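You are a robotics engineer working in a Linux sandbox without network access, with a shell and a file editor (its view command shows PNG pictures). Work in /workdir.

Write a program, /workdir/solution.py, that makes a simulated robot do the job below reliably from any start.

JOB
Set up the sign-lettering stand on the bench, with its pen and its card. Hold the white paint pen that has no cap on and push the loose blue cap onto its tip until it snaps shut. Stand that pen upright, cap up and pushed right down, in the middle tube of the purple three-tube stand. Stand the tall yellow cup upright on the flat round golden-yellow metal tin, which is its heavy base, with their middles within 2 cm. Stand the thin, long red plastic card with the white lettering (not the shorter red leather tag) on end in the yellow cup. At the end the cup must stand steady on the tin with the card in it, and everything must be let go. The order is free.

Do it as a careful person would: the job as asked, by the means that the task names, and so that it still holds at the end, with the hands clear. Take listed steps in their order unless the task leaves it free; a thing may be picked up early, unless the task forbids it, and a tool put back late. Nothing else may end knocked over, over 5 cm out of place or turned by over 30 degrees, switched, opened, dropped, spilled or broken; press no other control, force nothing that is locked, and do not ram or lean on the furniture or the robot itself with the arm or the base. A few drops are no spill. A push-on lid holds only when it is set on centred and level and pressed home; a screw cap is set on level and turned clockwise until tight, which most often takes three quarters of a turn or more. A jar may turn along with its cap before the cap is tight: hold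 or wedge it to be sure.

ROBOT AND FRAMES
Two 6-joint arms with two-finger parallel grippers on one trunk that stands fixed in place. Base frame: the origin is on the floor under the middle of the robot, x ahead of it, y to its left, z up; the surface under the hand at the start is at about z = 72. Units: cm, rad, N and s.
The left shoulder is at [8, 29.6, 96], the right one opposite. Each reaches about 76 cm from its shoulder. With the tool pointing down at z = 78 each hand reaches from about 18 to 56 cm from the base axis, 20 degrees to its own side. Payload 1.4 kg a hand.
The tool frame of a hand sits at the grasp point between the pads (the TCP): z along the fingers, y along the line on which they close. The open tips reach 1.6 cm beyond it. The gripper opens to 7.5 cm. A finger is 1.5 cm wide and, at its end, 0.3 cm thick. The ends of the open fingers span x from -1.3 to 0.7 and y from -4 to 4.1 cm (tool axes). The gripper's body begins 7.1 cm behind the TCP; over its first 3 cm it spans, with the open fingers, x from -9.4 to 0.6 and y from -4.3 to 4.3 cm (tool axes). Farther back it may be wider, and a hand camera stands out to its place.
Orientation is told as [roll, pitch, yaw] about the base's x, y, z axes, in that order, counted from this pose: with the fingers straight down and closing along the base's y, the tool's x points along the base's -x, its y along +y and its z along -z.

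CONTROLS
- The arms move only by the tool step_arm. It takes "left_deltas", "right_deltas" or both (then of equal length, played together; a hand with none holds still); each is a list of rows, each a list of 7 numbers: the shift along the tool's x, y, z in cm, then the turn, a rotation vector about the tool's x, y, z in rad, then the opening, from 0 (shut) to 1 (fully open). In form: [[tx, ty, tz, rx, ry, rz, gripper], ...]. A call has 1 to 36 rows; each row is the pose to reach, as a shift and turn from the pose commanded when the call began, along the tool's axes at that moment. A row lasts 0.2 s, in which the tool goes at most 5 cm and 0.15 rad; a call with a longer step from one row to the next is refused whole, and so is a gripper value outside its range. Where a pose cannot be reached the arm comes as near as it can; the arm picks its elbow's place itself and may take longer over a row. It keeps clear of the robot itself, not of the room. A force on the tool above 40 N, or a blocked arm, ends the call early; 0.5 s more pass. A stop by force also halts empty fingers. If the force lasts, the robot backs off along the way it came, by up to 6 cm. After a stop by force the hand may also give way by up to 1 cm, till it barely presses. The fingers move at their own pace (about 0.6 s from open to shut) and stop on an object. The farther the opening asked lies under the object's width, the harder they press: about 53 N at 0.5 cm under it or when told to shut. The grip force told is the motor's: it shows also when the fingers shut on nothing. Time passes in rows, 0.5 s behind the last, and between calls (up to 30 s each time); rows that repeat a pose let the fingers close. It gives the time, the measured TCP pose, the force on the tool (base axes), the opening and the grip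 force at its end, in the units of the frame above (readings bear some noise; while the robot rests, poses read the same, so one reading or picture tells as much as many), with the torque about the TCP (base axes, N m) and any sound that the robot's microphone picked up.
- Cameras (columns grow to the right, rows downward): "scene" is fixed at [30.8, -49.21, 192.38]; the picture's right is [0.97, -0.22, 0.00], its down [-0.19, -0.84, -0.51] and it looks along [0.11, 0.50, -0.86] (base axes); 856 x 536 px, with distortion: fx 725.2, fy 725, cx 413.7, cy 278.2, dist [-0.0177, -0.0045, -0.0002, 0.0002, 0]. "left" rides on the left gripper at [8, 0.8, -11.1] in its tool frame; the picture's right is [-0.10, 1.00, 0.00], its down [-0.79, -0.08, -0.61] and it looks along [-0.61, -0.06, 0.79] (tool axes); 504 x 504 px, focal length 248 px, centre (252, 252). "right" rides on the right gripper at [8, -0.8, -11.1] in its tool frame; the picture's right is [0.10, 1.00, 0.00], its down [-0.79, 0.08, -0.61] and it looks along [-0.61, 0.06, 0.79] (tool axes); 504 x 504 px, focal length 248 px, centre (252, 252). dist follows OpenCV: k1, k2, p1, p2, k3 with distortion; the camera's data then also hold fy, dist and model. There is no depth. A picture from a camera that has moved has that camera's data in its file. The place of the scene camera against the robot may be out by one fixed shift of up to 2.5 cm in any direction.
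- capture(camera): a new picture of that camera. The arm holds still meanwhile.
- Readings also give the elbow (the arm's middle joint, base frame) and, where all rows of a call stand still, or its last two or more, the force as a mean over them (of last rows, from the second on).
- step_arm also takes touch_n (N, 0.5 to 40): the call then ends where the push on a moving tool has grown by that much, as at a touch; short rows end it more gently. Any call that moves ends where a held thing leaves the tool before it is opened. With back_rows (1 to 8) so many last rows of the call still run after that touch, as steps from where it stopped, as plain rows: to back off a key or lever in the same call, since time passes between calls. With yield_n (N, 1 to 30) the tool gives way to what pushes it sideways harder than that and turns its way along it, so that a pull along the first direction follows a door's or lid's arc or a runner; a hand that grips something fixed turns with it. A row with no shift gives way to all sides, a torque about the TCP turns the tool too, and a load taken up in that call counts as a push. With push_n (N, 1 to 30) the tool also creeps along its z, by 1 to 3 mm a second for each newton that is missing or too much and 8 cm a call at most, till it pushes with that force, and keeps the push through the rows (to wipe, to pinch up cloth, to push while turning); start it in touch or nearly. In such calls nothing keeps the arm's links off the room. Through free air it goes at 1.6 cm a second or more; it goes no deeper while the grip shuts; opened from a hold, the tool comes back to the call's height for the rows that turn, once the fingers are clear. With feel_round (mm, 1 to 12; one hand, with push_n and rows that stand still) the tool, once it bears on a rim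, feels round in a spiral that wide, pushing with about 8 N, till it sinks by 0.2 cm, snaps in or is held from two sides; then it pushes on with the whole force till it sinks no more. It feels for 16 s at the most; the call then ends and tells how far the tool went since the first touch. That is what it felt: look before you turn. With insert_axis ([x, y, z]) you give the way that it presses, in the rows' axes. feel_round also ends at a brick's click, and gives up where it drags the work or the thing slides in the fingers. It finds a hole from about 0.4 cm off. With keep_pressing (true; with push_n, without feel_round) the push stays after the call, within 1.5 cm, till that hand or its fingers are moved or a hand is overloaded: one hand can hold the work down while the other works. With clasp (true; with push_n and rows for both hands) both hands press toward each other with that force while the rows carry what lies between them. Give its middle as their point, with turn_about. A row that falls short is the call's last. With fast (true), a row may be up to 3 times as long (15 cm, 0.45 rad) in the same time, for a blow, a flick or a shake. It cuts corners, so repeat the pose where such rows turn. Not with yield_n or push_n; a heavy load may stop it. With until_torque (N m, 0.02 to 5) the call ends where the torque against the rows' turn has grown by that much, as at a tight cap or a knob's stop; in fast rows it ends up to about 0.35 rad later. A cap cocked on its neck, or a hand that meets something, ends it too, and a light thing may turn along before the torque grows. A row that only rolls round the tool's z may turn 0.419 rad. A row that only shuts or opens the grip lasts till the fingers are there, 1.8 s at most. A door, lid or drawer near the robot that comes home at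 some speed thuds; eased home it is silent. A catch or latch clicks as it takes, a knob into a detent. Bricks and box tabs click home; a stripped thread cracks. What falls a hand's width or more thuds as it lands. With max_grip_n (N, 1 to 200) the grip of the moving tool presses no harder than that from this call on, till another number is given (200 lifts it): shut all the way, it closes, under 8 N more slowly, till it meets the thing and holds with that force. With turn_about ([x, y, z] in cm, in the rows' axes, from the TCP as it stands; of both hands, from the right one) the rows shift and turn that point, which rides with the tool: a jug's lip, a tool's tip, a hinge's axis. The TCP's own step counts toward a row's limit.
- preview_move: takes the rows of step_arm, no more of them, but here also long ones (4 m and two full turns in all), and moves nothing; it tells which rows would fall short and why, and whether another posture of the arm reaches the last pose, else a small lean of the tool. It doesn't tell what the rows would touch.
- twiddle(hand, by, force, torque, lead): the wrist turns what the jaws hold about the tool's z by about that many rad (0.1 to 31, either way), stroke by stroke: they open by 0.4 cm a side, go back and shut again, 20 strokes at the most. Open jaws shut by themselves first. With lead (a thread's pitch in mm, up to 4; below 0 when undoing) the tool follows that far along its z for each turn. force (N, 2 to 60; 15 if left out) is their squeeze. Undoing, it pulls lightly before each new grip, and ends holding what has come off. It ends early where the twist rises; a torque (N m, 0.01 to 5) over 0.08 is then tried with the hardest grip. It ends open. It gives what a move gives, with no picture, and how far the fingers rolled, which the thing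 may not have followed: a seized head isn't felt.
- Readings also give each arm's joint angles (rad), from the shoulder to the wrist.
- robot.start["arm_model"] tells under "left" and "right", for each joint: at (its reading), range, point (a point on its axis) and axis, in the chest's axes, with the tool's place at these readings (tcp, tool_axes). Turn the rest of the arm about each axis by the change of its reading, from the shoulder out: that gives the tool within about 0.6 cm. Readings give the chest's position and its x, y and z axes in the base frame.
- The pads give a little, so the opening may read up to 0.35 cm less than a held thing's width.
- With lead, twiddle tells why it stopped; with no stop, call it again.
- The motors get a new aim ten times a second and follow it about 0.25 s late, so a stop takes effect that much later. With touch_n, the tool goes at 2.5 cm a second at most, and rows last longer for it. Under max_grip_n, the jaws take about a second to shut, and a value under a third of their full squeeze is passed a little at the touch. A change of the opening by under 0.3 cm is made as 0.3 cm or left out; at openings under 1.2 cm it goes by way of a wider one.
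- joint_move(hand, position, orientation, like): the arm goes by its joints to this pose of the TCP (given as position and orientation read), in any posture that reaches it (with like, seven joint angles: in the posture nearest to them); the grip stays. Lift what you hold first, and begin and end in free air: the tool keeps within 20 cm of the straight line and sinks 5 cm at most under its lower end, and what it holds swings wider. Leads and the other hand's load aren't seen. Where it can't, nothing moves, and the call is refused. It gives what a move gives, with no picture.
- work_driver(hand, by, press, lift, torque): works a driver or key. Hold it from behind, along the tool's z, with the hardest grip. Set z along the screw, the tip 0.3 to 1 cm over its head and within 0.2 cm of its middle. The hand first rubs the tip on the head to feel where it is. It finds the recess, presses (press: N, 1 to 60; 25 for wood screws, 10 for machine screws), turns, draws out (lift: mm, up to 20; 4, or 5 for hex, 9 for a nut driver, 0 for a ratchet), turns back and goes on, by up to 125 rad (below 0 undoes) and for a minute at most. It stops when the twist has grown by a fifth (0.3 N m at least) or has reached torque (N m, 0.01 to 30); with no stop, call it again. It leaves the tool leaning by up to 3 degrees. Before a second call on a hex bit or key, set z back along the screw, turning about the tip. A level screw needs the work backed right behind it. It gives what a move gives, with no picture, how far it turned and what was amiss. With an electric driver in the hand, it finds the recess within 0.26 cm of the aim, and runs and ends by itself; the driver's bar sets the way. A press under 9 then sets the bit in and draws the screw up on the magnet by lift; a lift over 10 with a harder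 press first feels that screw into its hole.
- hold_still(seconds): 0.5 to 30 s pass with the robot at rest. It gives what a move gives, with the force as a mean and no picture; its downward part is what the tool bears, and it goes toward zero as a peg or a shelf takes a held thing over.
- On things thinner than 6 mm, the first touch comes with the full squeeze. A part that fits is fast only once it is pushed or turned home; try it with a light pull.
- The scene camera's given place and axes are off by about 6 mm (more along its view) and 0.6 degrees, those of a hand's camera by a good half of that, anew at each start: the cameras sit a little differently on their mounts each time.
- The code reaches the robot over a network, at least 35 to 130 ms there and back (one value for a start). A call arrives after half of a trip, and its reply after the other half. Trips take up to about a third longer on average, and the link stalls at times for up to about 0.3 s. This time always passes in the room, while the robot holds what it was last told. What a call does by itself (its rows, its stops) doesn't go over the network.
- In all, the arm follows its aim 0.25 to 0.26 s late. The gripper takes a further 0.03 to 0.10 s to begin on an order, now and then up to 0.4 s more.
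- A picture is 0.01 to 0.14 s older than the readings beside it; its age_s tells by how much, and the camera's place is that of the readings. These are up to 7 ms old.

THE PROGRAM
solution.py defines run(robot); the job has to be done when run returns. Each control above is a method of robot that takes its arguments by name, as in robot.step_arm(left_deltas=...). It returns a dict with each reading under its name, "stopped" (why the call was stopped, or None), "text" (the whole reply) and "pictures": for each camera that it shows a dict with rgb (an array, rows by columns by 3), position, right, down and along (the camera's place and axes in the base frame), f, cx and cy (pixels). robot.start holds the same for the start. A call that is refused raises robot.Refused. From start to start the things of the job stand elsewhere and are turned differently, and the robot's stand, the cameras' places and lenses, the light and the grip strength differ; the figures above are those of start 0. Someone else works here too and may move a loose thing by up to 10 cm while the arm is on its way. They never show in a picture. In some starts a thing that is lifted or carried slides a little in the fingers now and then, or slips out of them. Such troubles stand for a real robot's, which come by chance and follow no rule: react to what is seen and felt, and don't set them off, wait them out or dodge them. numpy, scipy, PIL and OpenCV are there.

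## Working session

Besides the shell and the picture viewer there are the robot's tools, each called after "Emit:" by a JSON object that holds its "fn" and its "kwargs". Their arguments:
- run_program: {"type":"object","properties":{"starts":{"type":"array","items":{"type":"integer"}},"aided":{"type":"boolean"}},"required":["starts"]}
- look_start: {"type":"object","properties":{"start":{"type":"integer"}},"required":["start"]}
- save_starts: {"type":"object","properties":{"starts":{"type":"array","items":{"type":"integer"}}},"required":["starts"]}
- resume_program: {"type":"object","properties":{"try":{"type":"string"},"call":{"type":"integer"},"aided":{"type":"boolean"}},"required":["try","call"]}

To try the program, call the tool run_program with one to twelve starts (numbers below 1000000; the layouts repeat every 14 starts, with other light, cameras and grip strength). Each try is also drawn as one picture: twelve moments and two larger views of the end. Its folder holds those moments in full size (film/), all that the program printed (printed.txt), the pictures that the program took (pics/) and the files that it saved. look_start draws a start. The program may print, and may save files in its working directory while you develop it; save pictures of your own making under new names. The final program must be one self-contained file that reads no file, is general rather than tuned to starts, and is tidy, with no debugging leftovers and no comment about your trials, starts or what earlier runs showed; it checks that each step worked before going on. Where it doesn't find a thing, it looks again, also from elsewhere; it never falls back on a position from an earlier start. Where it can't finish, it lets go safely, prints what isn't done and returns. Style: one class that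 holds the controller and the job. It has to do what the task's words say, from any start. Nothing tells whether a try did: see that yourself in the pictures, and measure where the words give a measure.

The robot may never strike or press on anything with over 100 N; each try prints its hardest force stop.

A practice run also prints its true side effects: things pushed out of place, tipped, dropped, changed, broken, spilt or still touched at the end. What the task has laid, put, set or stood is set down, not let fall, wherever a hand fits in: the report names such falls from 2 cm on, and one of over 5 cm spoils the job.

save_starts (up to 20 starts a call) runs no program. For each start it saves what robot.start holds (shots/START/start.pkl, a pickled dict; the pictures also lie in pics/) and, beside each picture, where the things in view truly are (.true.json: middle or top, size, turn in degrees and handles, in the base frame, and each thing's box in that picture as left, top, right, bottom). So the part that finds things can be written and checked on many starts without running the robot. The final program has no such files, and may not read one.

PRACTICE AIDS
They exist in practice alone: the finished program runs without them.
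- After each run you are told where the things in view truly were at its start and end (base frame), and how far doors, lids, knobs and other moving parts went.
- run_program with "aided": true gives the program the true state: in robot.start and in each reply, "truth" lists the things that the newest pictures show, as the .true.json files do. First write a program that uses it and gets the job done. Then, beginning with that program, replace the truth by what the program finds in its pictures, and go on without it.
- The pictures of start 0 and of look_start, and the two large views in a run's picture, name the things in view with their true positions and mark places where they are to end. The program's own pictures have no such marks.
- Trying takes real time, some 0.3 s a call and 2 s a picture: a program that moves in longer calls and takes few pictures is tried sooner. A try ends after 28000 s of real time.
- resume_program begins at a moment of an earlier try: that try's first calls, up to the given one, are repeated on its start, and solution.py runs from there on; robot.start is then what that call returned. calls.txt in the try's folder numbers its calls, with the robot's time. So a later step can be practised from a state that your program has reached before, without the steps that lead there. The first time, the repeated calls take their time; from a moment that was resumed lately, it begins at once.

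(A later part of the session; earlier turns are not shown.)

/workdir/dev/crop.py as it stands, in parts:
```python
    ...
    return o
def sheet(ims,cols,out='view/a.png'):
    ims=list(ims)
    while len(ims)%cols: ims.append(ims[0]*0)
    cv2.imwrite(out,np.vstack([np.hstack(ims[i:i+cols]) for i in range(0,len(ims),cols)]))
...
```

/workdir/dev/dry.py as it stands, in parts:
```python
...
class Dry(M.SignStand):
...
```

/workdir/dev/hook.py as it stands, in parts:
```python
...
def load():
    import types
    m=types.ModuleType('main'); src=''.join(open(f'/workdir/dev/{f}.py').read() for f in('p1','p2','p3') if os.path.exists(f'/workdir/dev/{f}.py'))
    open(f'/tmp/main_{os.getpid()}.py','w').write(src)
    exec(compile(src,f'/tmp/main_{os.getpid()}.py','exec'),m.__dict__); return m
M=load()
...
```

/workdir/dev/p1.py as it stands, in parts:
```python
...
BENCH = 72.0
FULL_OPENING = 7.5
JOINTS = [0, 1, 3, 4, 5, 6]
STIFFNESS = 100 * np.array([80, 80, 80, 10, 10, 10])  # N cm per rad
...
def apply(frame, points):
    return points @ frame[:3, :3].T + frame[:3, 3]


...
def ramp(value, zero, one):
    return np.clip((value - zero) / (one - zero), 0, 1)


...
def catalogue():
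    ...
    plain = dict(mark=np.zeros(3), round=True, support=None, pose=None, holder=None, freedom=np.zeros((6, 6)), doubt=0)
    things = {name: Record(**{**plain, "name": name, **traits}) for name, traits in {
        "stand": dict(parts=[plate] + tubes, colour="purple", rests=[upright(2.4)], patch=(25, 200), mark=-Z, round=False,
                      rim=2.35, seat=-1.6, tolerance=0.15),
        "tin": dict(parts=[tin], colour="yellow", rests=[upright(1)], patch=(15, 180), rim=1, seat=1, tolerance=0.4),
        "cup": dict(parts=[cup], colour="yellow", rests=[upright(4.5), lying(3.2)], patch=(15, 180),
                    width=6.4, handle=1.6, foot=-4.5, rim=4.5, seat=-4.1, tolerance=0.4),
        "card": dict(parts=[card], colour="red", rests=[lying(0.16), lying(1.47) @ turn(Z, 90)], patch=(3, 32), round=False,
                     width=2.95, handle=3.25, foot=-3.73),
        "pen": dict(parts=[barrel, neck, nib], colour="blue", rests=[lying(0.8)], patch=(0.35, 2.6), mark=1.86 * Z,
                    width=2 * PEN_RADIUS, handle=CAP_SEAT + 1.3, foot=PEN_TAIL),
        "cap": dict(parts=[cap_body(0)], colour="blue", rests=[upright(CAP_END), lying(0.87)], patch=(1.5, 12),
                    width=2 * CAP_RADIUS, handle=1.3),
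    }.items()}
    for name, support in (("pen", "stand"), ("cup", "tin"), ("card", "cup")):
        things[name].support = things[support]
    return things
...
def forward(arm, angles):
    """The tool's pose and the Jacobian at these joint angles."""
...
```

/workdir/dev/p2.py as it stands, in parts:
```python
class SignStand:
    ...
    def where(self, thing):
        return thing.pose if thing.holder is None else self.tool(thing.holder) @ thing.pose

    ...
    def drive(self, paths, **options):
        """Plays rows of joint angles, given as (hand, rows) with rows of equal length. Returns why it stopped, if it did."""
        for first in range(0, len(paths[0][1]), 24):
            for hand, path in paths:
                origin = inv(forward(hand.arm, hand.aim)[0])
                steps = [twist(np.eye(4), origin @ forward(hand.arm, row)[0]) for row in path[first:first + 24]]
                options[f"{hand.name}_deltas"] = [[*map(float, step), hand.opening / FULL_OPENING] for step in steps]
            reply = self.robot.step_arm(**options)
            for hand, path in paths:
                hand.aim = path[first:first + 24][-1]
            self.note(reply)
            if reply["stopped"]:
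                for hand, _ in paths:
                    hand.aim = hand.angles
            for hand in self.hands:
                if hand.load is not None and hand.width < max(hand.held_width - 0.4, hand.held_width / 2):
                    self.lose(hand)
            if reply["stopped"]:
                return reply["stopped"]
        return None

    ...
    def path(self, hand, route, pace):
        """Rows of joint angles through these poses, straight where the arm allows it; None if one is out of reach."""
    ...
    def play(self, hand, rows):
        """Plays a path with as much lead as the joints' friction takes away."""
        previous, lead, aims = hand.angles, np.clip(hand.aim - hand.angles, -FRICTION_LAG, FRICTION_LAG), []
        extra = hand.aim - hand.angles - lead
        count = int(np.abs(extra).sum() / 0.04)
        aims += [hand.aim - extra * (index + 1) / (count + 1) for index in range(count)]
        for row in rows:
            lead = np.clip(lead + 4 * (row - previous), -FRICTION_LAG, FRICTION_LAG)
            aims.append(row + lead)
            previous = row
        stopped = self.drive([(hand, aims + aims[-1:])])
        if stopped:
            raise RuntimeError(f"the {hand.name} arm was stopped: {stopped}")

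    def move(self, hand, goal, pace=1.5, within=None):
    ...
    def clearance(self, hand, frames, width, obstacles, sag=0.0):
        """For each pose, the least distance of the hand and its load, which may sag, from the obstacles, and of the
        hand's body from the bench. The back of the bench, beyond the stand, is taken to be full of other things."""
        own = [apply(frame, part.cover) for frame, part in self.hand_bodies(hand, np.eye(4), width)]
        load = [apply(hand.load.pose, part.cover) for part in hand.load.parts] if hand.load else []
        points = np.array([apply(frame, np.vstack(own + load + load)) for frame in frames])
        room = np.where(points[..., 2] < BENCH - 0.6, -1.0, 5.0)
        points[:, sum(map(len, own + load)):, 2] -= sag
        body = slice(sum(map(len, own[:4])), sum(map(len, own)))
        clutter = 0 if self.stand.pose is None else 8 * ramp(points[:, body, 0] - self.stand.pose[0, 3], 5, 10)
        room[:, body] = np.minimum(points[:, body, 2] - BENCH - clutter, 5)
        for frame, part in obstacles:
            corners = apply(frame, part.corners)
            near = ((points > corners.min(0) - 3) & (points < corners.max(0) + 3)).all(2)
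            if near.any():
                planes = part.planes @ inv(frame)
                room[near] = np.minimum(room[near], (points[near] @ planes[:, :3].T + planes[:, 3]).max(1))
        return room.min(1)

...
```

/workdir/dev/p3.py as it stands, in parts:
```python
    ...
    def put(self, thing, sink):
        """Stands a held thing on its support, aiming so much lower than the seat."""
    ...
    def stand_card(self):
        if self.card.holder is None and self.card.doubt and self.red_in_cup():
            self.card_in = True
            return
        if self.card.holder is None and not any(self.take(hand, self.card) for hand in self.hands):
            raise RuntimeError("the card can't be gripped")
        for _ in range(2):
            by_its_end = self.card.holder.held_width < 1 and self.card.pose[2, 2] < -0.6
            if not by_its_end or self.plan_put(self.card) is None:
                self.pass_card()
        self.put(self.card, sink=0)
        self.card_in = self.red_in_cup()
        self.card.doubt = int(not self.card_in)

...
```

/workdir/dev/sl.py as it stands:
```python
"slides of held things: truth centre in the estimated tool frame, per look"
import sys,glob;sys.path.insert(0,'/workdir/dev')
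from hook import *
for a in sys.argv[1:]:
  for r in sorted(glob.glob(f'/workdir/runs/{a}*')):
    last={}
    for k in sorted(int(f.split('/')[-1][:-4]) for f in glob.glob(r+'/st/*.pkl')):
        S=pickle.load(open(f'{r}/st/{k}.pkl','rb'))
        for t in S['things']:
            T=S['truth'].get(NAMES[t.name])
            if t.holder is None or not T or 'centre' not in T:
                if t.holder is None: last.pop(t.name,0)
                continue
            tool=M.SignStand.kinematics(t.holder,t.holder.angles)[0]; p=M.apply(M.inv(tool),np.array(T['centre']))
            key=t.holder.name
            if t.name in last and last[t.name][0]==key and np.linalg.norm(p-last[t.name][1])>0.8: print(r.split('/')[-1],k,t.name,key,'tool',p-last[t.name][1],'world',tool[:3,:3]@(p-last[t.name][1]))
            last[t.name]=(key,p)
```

```bash
cd /workdir; export OMP_NUM_THREADS=1 OPENBLAS_NUM_THREADS=1; cat > dev/body.py <<'E'
import sys,re;sys.path.insert(0,'/workdir/dev')
from dry import *
import matplotlib; matplotlib.use('Agg')
E
cat > /tmp/b.py <<'E'
import sys,re;sys.path.insert(0,'/workdir/dev')
from dry import *
d=Dry(11); P=pickle.load(open('runs/016_start11/probe.pkl','rb'))
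F=[];Y=[];A=[];H=[]
for h,r,t in P:
    hand=getattr(d,h); m=re.search(r'\(row (\d+): ([^;]*);',t); k=int(m[1]) if m else 99
    for i,row in enumerate(r):
        if i+1<k: y=0
        elif i+1==k: y=1 if 'body' in m[2] else 2
        else: break
        F.append(M.forward(hand.arm,row)[0]);Y.append(y);A.append(row);H.append(hand.side)
F,Y,A,H=map(np.array,(F,Y,A,H)); pickle.dump((F,Y,A,H),open('/tmp/FY.pkl','wb'))
np.set_printoptions(precision=2)
for i in np.flatnonzero(Y==1)[:45]:
    f=F[i]; print(H[i],f[:3,3].round(0),'wrist',M.apply(f,np.array([-4.4,0,-24])).round(0),'cam',M.apply(f,np.array([8,0,-11.])).round(0),A[i])
print(M.inv(d.left.arm.home)@np.r_[d.left.arm.wrist,1], M.inv(d.left.arm.home)@np.r_[d.left.arm.point[3],1])
E
python3 /tmp/b.py; rm dev/body.py
```

```text
1 [27.  2. 75.] wrist [17.  9. 96.] cam [17. 10. 78.] [ 1.    0.48  2.54 -0.57  1.81  0.24]
1 [26.  3. 74.] wrist [22.  6. 98.] cam [17. 10. 81.] [ 0.95  0.49  2.3  -0.05  1.68  0.25]
1 [30. 13. 76.] wrist [16.  6. 94.] cam [17. 11. 77.] [ 0.97  0.49  2.46 -0.11  2.41  0.8 ]
1 [ 24. -22.  80.] wrist [  7. -15.  96.] cam [ 12. -17.  79.] [ 1.43  0.88  1.57 -0.03  2.42  0.7 ]
1 [26. 26. 91.] wrist [ 15.  29. 113.] cam [14. 29. 95.] [ 0.14 -0.74  2.66  0.55  1.47 -0.06]
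1 [29. 38. 74.] wrist [13. 41. 92.] cam [15. 40. 74.] [-0.68  0.64  3.01 -1.21  0.93 -0.61]
1 [24.  3. 77.] wrist [15. 19. 92.] cam [18. 15. 75.] [ 0.93  0.61  2.89 -1.41  1.42 -0.08]
1 [23. -5. 75.] wrist [22. -6. 99.] cam [30.  1. 85.] [ 1.18  0.76  1.74  0.6   1.48 -1.17]
1 [29. 27. 73.] wrist [15. 41. 88.] cam [19. 36. 71.] [-0.42  0.9   3.   -1.42  0.59 -0.82]
1 [26. 10. 81.] wrist [ 15.  10. 103.] cam [13. 10. 85.] [0.98 0.09 2.53 0.13 2.1  0.88]
1 [27. 28. 83.] wrist [ 19.  18. 103.] cam [17. 19. 86.] [ 0.46 -0.15  2.69  0.36  2.26  1.03]
1 [25. 11. 83.] wrist [ 13.  10. 104.] cam [12. 12. 87.] [ 1.02 -0.02  2.56  0.21  2.14  0.79]
1 [23. 25. 94.] wrist [  8.  21. 113.] cam [10. 23. 95.] [ 0.8  -0.85  2.63  0.83  2.3   0.7 ]
1 [27. 15. 76.] wrist [ 27.  15. 100.] cam [18. 17. 85.] [0.58 0.37 2.4  0.22 1.65 0.41]
1 [27. 20. 75.] wrist [23. 21. 99.] cam [16. 21. 83.] [ 0.44  0.22  2.67 -0.08  1.7   0.36]
1 [24. -5. 75.] wrist [21. -3. 99.] cam [16.  2. 83.] [1.1  0.65 1.94 0.23 1.69 0.35]
1 [30.  9. 80.] wrist [ 20.  12. 102.] cam [18. 14. 84.] [ 0.82  0.17  2.55 -0.16  1.88  0.37]
1 [28.  2. 79.] wrist [ 21.   3. 103.] cam [16.  5. 86.] [0.98 0.4  2.16 0.24 1.92 0.66]
1 [27. 39. 76.] wrist [ 27.  39. 100.] cam [18. 34. 85.] [-0.42  0.29  2.53  0.14  1.58  0.08]
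1 [24. -2. 78.] wrist [ 22.   1. 102.] cam [18.  7. 85.] [1.06 0.5  2.08 0.2  1.61 0.1 ]
1 [27.  4. 78.] wrist [15. 11. 98.] cam [15. 11. 80.] [ 1.02  0.3   2.64 -0.52  1.91  0.31]
1 [25. 10. 84.] wrist [ 16.  22. 103.] cam [17. 21. 85.] [ 0.75 -0.24  2.88 -0.33  1.43 -0.13]
1 [27.  6. 86.] wrist [ 10.  15. 100.] cam [15. 12. 83.] [ 1.07 -0.04  2.87 -0.73  2.1   0.29]
1 [24. 21. 79.] wrist [ 18.  14. 102.] cam [16. 12. 84.] [0.74 0.06 2.63 0.48 2.17 1.63]
1 [23.  7. 81.] wrist [ 15.  11. 104.] cam [12. 12. 86.] [1.03 0.07 2.55 0.04 1.85 0.49]
1 [27. 22. 82.] wrist [ 19.  16. 103.] cam [16. 16. 86.] [ 0.63 -0.07  2.65  0.3   2.18  0.96]
1 [22. 30. 87.] wrist [ 23.  31. 112.] cam [14. 27. 97.] [-0.06 -0.31  2.51  0.82  1.62  0.34]
1 [23. 23. 96.] wrist [ 11.  34. 114.] cam [12. 31. 96.] [-0.04 -0.99  2.62  0.79  0.99 -0.38]
1 [31. -4. 80.] wrist [13. -6. 96.] cam [17. -6. 78.] [1.22 0.64 1.98 0.14 2.55 1.13]
1 [22. -5. 81.] wrist [ 22.  -3. 105.] cam [21.  6. 89.] [ 1.13  0.54  1.84  0.53  1.49 -0.33]
1 [22. 30. 94.] wrist [  7.  19. 110.] cam [10. 24. 93.] [ 0.86 -0.82  2.67  1.02  2.59  1.05]
1 [24.  7. 80.] wrist [ 15.  10. 102.] cam [12. 11. 85.] [ 1.03  0.12  2.57 -0.04  1.94  0.59]
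1 [27. 23. 84.] wrist [ 16.  10. 101.] cam [18. 13. 84.] [0.85 0.07 2.54 0.65 2.52 1.71]
1 [ 27. -20.  86.] wrist [12. -5. 99.] cam [ 17. -10.  83.] [ 1.31  0.62  2.   -0.62  2.08  0.22]
1 [23. 26. 81.] wrist [ 10.  19. 101.] cam [11. 19. 83.] [ 0.78 -0.37  2.97  0.22  2.36  1.14]
1 [26. 24. 86.] wrist [ 10.  22. 104.] cam [12. 22. 87.] [ 0.65 -0.75  2.97  0.19  2.13  0.54]
1 [23.  5. 86.] wrist [  7.  -2. 103.] cam [11. -0. 85.] [1.35 0.38 2.05 1.02 2.55 1.93]
1 [ 29. -10.  80.] wrist [ 19. -16. 102.] cam [ 16. -14.  84.] [1.2  0.98 1.13 1.1  2.21 1.44]
1 [ 24. -14.  74.] wrist [18. -8. 96.] cam [16. -5. 79.] [1.22 0.82 1.75 0.05 1.78 0.35]
1 [24. 27. 76.] wrist [ 21.  29. 100.] cam [14. 32. 84.] [ 0.13  0.03  2.86 -0.08  1.44 -0.35]
1 [25. 26. 75.] wrist [ 25.  26. 100.] cam [17. 19. 85.] [0.18 0.19 2.68 0.16 1.71 0.85]
1 [32. 40. 79.] wrist [16. 39. 98.] cam [18. 39. 80.] [-0.52  0.15  2.95 -0.78  1.24 -0.29]
1 [25.  0. 86.] wrist [ 14.  16. 101.] cam [17. 11. 84.] [ 1.02  0.03  2.77 -0.72  1.62  0.02]
1 [29.  1. 82.] wrist [ 15.  -1. 102.] cam [16.  1. 84.] [1.13 0.42 2.11 0.33 2.3  0.98]
1 [26. 17. 85.] wrist [ 12.   6. 102.] cam [14. 11. 84.] [1.08 0.18 2.39 0.77 2.54 1.55]
[ -4.39  -0.01 -16.62   1.  ] [ -4.39  -0.07 -24.03   1.  ]
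```

View /workdir/runs/015_start11/film.png

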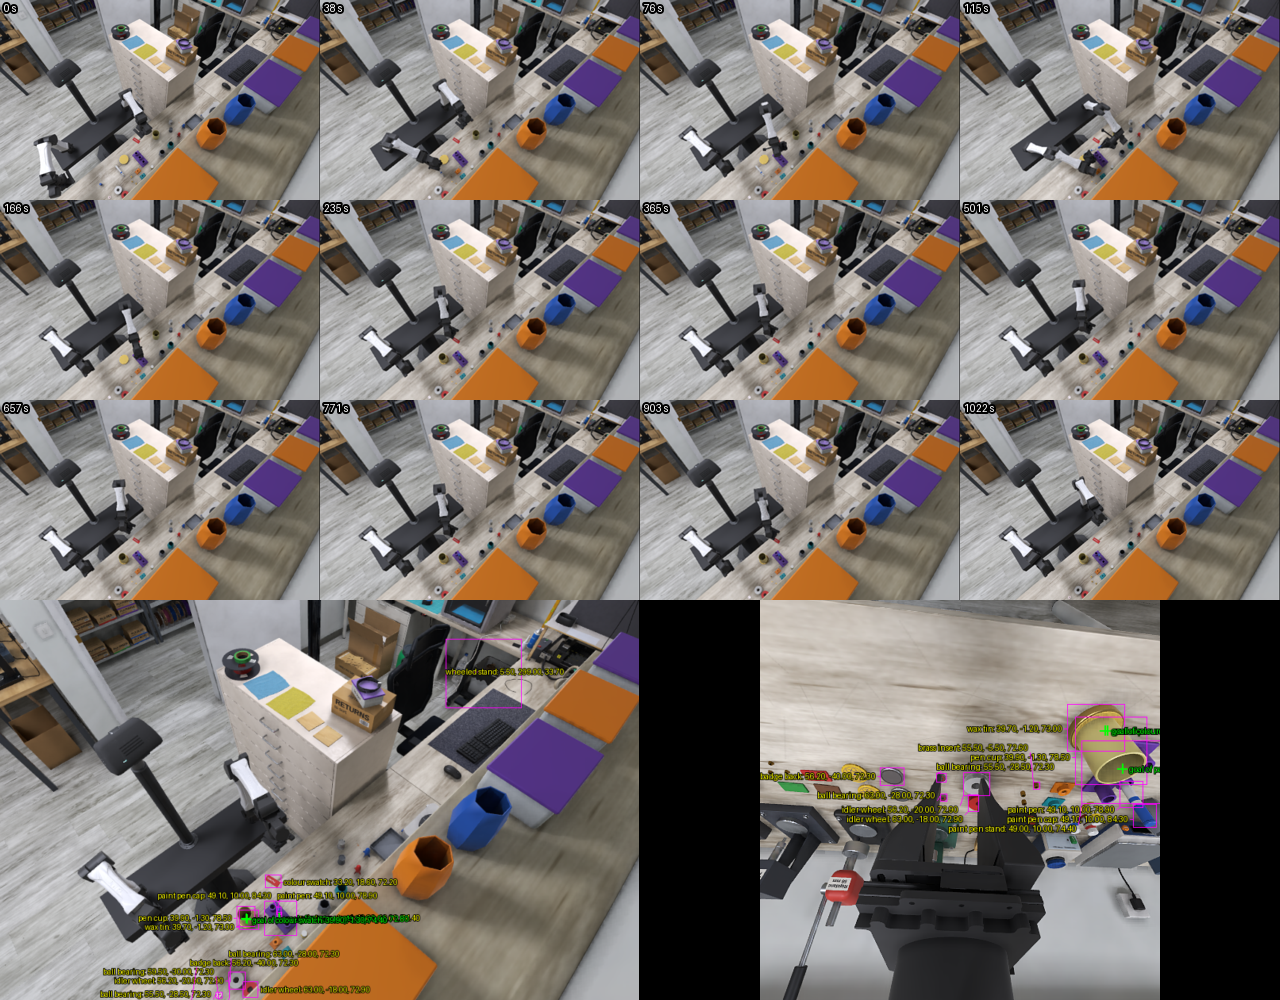

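```bash
cd /workdir; export OMP_NUM_THREADS=1 OPENBLAS_NUM_THREADS=1; cat > /tmp/c.py <<'E'
import sys,re;sys.path.insert(0,'/workdir/dev')
from dry import *
import itertools
d=Dry(11); F,Y,A,H=pickle.load(open('/tmp/FY.pkl','rb'))
cov=np.vstack([p.cover for p in d.fixed]); print(len(cov))
k=Y!=2; F,Y,A,H=F[k],Y[k],A[k],H[k]
pts=np.array([M.apply(f,cov) for f in F]); near=pts[:,:,0].min(1)<24; print(Y[~near].sum()); pts,Y,F,A=pts[near],Y[near],F[near],A[near]
res=[]
for z0,z1,y1 in itertools.product((70,78,81,83,85),(87,89,91,93),(36,38,41,44)):
    m=(pts[...,2]>z0)&(pts[...,2]<z1)&(abs(pts[...,1])<y1); x=np.where(m,pts[...,0],99).min(1)
    xb=np.sort(x[Y==1]); res.append((((x[Y==0]<xb[-4]).sum()),z0,z1,y1,xb[-6:].round(1),np.sort(x[Y==0])[:5].round(1)))
for r in sorted(res,key=lambda r:r[0])[:8]: print(r)
# simple: camera point
for name,P in dict(cam=[9.8,0,-11.5],body=[0,0,-11]).items():
    x=F[:,0]@np.r_[P,1]; print(name,np.sort(x[Y==1])[-8:].round(1),np.sort(x[Y==0])[:8].round(1))
print((Y==0).sum(),(Y==1).sum())
E
python3 /tmp/c.py
```

```text
439
0
(np.int64(581), 70, 87, 36, array([99., 99., 99., 99., 99., 99.]), array([10.2, 12.1, 12.2, 12.4, 12.5]))
(np.int64(581), 78, 87, 36, array([99., 99., 99., 99., 99., 99.]), array([10.2, 12.1, 12.2, 12.4, 12.5]))
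(np.int64(581), 81, 87, 36, array([99., 99., 99., 99., 99., 99.]), array([10.2, 12.1, 12.2, 12.4, 12.5]))
(np.int64(581), 83, 87, 36, array([99., 99., 99., 99., 99., 99.]), array([10.2, 12.1, 12.2, 12.4, 12.5]))
(np.int64(581), 85, 87, 36, array([99., 99., 99., 99., 99., 99.]), array([10.2, 12.1, 12.2, 12.4, 12.5]))
(np.int64(591), 70, 87, 38, array([99., 99., 99., 99., 99., 99.]), array([10.2, 11.2, 12.1, 12.2, 12.4]))
(np.int64(591), 78, 87, 38, array([99., 99., 99., 99., 99., 99.]), array([10.2, 11.2, 12.1, 12.2, 12.4]))
(np.int64(591), 81, 87, 38, array([99., 99., 99., 99., 99., 99.]), array([10.2, 11.2, 12.1, 12.2, 12.4]))
cam [18.2 18.8 18.9 20.1 20.1 21.2 30.8 35.5] [7.4 8.1 9.  9.1 9.1 9.1 9.2 9.3]
body [23.9 24.  24.3 25.2 25.4 25.5 25.6 25.9] [14.2 14.7 15.2 15.4 15.4 15.5 15.7 16.4]
2665 82
```

```bash
cd /workdir; export OMP_NUM_THREADS=1 OPENBLAS_NUM_THREADS=1; cat > /tmp/c.py <<'E'
import sys,re;sys.path.insert(0,'/workdir/dev')
from dry import *
from scipy.optimize import minimize
d=Dry(11); F,Y,A,H=pickle.load(open('/tmp/FY.pkl','rb'))
k=Y!=2; F,Y,A,H=F[k],Y[k],A[k],H[k]
keys=np.array([[x,y,z] for x,y,z in [(9.8,2.6,-9.3),(9.8,-2.6,-9.3),(9.8,2.6,-14),(9.8,-2.6,-14)]]+[(x,y,z) for x in(-9.4,0.7) for y in(-4.8,4.8) for z in(-6.8,-11)]+[(-4.4+3.6*np.cos(a),3.6*np.sin(a),z) for a in np.arange(4)*np.pi/2 for z in(-16,-21,-26)])
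cov=np.vstack([p.cover for p in d.fixed])
for nm,c in(('cov',cov),('keys',keys)):
    pts=np.array([M.apply(f,c) for f in F]); near=pts[:,:,0].min(1)<22; p,y=pts[near],Y[near]
    def dist(v):
        x1,y1,z0,z1=v
        q=np.stack([p[...,0]-x1,abs(p[...,1])-y1,np.maximum(z0-p[...,2],p[...,2]-z1)],-1)
        return (np.linalg.norm(np.maximum(q,0),axis=2)+np.minimum(q.max(2),0)).min(1)
    def loss(v):
        s=dist(v[:4])-v[4]; return (np.logaddexp(0,np.where(y==1,s,-s)/0.5)*np.where(y==1,3,1)).sum()
    r=min((minimize(loss,v0,method='Nelder-Mead') for v0 in([13,38,84,89,2],[14,42,86,90,1])),key=lambda r:r.fun); s=dist(r.x[:4]); print(nm,r.x,r.fun,np.sort(s[y==1])[-10:],np.sort(s[y==0])[:20])
    for i in np.flatnonzero(near)[y==1][np.argsort(s[y==1])[-4:]]: print('  ',F[i,:3,3],M.apply(F[i],np.array([8,0,-11.])),A[i])
E
python3 /tmp/c.py
```

```text
cov [-23.2  29.6 -31.2  71.8  39.8] 332.62002129460967 [41.  41.1 41.5 41.6 41.6 42.6 43.1 43.2 43.3 43.4] [35.7 35.8 35.8 35.9 36.1 36.4 36.4 36.4 37.  37.3 37.4 38.  38.2 38.4 38.5 38.5 38.6 38.8 38.8 38.8]
   [22.3 -0.3 79.8] [20.5 -9.5 89.6] [ 1.1  0.5  1.9  0.6  1.5 -0.3]
   [ 27.5 -30.2  93.6] [ 14.4 -30.3  97.3] [ 0.1 -0.7  2.6  0.6  1.7 -0. ]
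   [ 22.6 -21.1  80.8] [ 20.5 -10.2  88.6] [ 1.3  1.1  0.9  0.8  1.5 -0.1]
   [22.4 -4.6 80.6] [21.4  5.7 89.3] [ 1.1  0.5  1.8  0.5  1.5 -0.3]
keys [-6.3 32.7 57.2 78.2 22. ] 334.03529512157434 [22.9 23.3 23.4 23.7 24.3 24.9 25.1 25.3 25.7 25.9] [18.2 18.3 18.4 18.5 18.5 18.6 18.8 19.4 19.4 19.5 19.6 19.7 20.3 20.6 20.7 20.7 20.8 20.8 21.  21.1]
   [ 22.6 -21.1  80.8] [ 20.5 -10.2  88.6] [ 1.3  1.1  0.9  0.8  1.5 -0.1]
   [22.4 -4.6 80.6] [21.4  5.7 89.3] [ 1.1  0.5  1.8  0.5  1.5 -0.3]
   [ 25.8 -30.4  96.2] [ 13.  -26.2  98.2] [ 0.5 -0.6  2.5  0.8  2.3  0.4]
   [ 27.5 -30.2  93.6] [ 14.4 -30.3  97.3] [ 0.1 -0.7  2.6  0.6  1.7 -0. ]
```

```bash
cd /workdir; export OMP_NUM_THREADS=1 OPENBLAS_NUM_THREADS=1; cat > /tmp/c.py <<'E'
import sys,re,cv2;sys.path.insert(0,'/workdir/dev')
from dry import *
F,Y,A,H=pickle.load(open('/tmp/FY.pkl','rb'))
k=Y!=2; F,Y,A,H=F[k],Y[k],A[k],H[k]
im=np.full((1000,1500,3),255,np.uint8)
for j,P in enumerate(([8,0,-11.],[-4.4,0,-11],[-4.4,0,-24])):
    p=F[:,:3]@np.r_[P,1]; p[:,1]*=H
    for y in(0,1):
        for q in p[Y==y]:
            if q[0]<30:
                cv2.circle(im,(int(500*j+q[0]*16),int(490-(q[2]-68)*9)),2+y,(0,0,255) if y else (0,160,0),-1)
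                cv2.circle(im,(int(500*j+q[0]*16),int(800-q[1]*6)),2+y,(0,0,255) if y else (0,160,0),-1)
    for x in range(0,31,5): cv2.putText(im,str(x),(500*j+x*16,500),0,0.4,0)
    for z in range(70,120,5): cv2.putText(im,str(z),(500*j,490-(z-68)*9),0,0.4,0)
    for y in range(-30,50,10): cv2.putText(im,str(y),(500*j,800-y*6),0,0.4,0)
cv2.imwrite('view/a.png',im)
E
python3 /tmp/c.py
```

```text
(no output)
```

View /workdir/view/a.png

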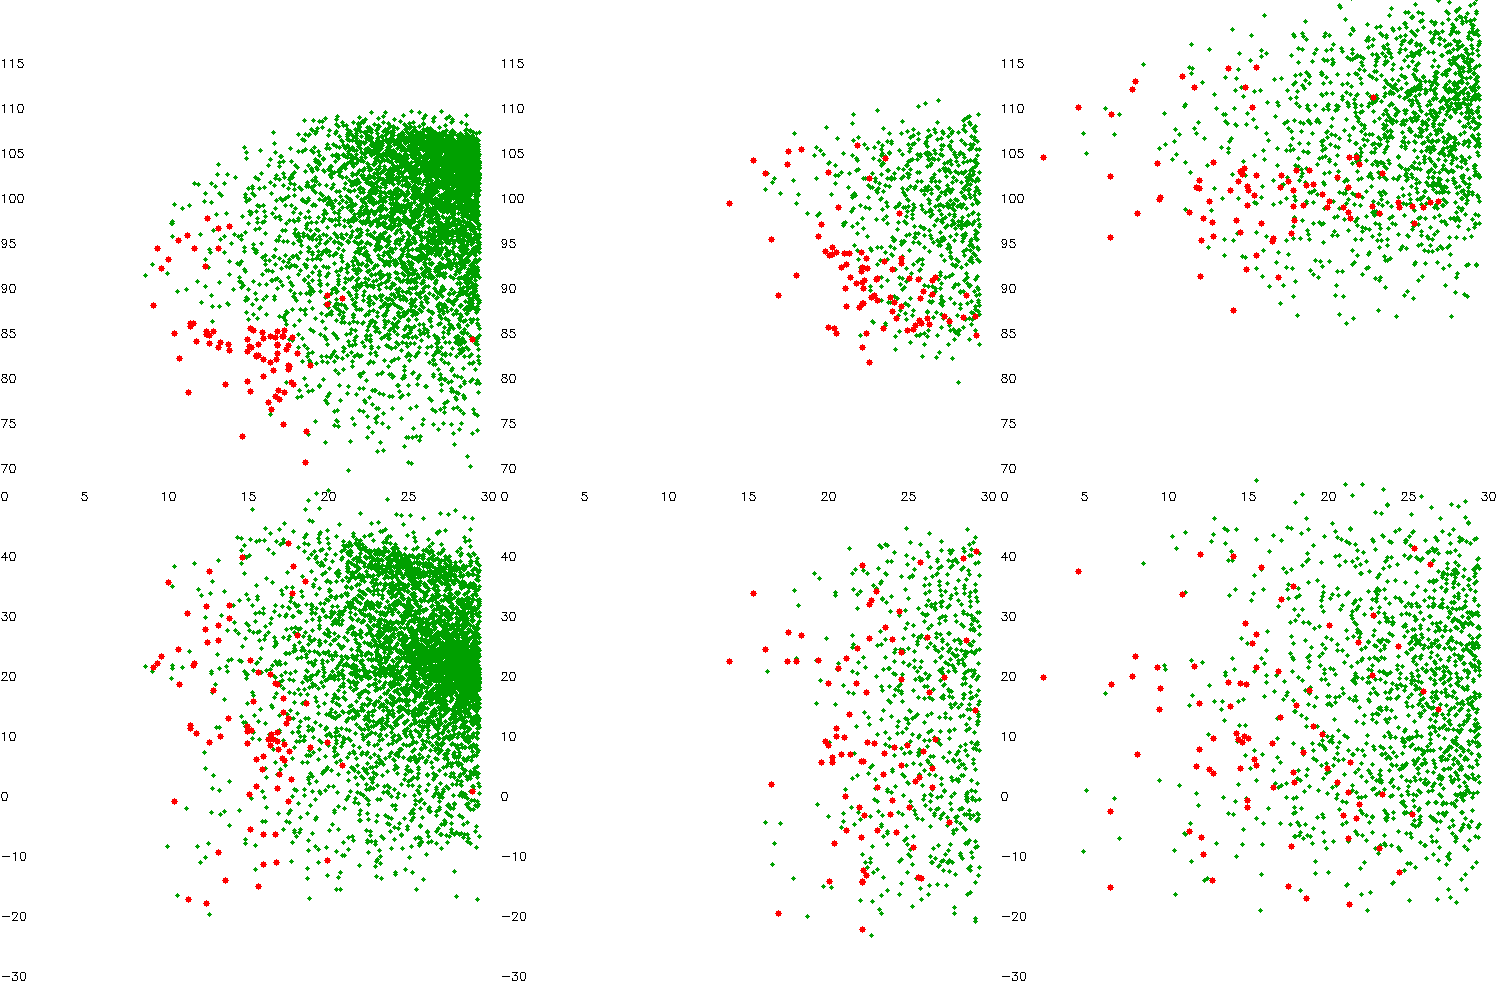

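```bash
cd /workdir; export OMP_NUM_THREADS=1 OPENBLAS_NUM_THREADS=1; python3 - <<'E'
def sub(f,a,b,n=1):
    s=open(f).read(); assert s.count(a)==n,(f,a,s.count(a)); open(f,'w').write(s.replace(a,b))
p1,p2,p3='dev/p1.py','dev/p2.py','dev/p3.py'
sub(p2,'''            if reply["stopped"]:
                for hand, _ in paths:
                    hand.aim = hand.angles
''','''            stopped = reply["stopped"] or ("out of reach" if "out of reach" in reply["text"] else None)
            if stopped:
                for hand, _ in paths:
                    hand.aim = hand.angles
''')
sub(p2,'''            if reply["stopped"]:
                return reply["stopped"]
''','''            if stopped:
                return stopped
''')
sub(p2,'''        room[:, body] = np.minimum(points[:, body, 2] - BENCH - clutter, 5)
''','''        trunk = TRUNK_FRONT - 5 * ramp(points[:, body, 2], 88, 94)
        room[:, body] = np.minimum(np.minimum(points[:, body, 2] - BENCH - clutter, points[:, body, 0] - trunk), 5)
''')
sub(p2,'''hand's body from the bench. The back of the bench, beyond the stand, is taken to be full of other things."""''',
'''hand's body from the bench and the trunk. The bench beyond the stand is taken to be full of other things."""''')
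sub(p1,'FULL_OPENING = 7.5\n','TRUNK_FRONT = 17.5  # how near a hand may come to the plate that bears the shoulders\nFULL_OPENING = 7.5\n')
sub(p1,'width=2.95, handle=3.25,','width=2.95, handle=2.8,')
sub(p3,'self.put(self.card, sink=0)','self.put(self.card, sink=-0.2)')
E
cat > /tmp/c.py <<'E'
import sys,re;sys.path.insert(0,'/workdir/dev')
from dry import *
d=Dry(11); F,Y,A,H=pickle.load(open('/tmp/FY.pkl','rb')); d.stand.pose=None
k=(Y!=2)&(F[:,0,3]<36); F,Y=F[k],Y[k]
r=d.clearance(d.left,F,7.5,[]); print(np.sort(r[Y==1])[-14:]); i=np.flatnonzero(Y==1)[np.argsort(r[Y==1])[-8:]]; print(F[i,:3,3])
E
python3 /tmp/c.py; sed -i 's/>0.8: print/>float(os.environ.get("T",0.8)): print/' dev/sl.py; T=0.4 python3 dev/sl.py 014 015 | awk '{n=split($0,a,"world"); split(a[2],b,"[][ ]+"); if (b[4]<-0.35) print}'
```

```text
[-2.8 -2.7 -2.5 -2.5 -2.4 -2.2 -2.1 -2.1 -1.9 -1.5 -1.5 -0.3 -0.2 -0.1]
[[ 31.1 -27.1  77.9]
 [ 23.5  -3.3  76.3]
 [ 22.3  30.3  87.2]
 [ 27.5 -30.2  93.6]
 [ 23.    3.2  76.6]
 [ 22.3  -0.3  79.8]
 [ 22.6 -21.1  80.8]
 [ 22.4  -4.6  80.6]]
014_start0 66 cap left tool [-0.48  0.06  0.34] world [ 0.38 -0.15 -0.43]
014_start0 165 cup left tool [0.58 0.14 1.5 ] world [ 0.26  0.02 -1.6 ]
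014_start0 168 cup left tool [0.86 0.25 0.6 ] world [-0.25  0.5  -0.93]
014_start0 188 cup left tool [ 1.04 -0.17  1.08] world [-0.22 -0.06 -1.49]
014_start3 79 cap left tool [0.39 0.36 0.15] world [ 0.09  0.07 -0.54]
014_start3 159 cup left tool [0.39 0.15 1.08] world [ 0.23  0.   -1.13]
014_start3 197 card right tool [0.57 0.   0.09] world [-0.37 -0.23 -0.38]
014_start5 225 card right tool [0.35 0.03 0.38] world [-0.1  -0.05 -0.5 ]
014_start7 62 cap left tool [-0.42  0.57 -0.01] world [ 0.09  0.43 -0.56]
015_start0 66 cap left tool [-0.44  0.24  0.39] world [ 0.21 -0.03 -0.6 ]
015_start10 127 cup left tool [0.15 0.48 0.45] world [ 0.32  0.37 -0.47]
015_start10 153 card left tool [0.12 0.45 0.13] world [ 0.26  0.18 -0.37]
015_start10 169 card right tool [0.56 0.14 0.77] world [-0.17  0.02 -0.94]
015_start13 72 cap left tool [-0.29  0.22  0.54] world [ 0.1  -0.22 -0.6 ]
015_start13 149 cup left tool [0.64 0.18 1.24] world [ 0.11  0.15 -1.39]
015_start13 193 card right tool [0.54 0.41 0.26] world [-0.5   0.12 -0.51]
015_start14 166 card left tool [-0.16  0.58  0.39] world [ 0.54 -0.22 -0.42]
015_start14 185 card right tool [0.56 0.43 0.09] world [-0.59  0.13 -0.37]
015_start15 68 cap left tool [-0.03  0.45  0.26] world [-0.25  0.07 -0.46]
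015_start15 162 cup left tool [0.12 0.29 0.42] world [ 0.26  0.15 -0.42]
015_start15 188 card left tool [ 0.48  0.37 -0.11] world [-0.06  0.47 -0.39]
015_start16 160 card left tool [0.42 0.19 0.15] world [-0.08  0.2  -0.44]
015_start16 177 card right tool [0.6  0.05 0.16] world [-0.39 -0.19 -0.45]
015_start17 26 cap right tool [ 0.4  -0.15  0.21] world [-0.07 -0.29 -0.38]
015_start17 75 cap left tool [0.26 0.22 0.38] world [-0.18 -0.14 -0.46]
015_start18 63 pen right tool [-0.22 -0.77  0.19] world [ 0.51  0.28 -0.58]
015_start18 109 pen left tool [0.75 0.08 0.05] world [-0.48  0.4  -0.41]
015_start9 117 pen left tool [ 0.58 -0.17  0.16] world [-0.47  0.04 -0.42]
```

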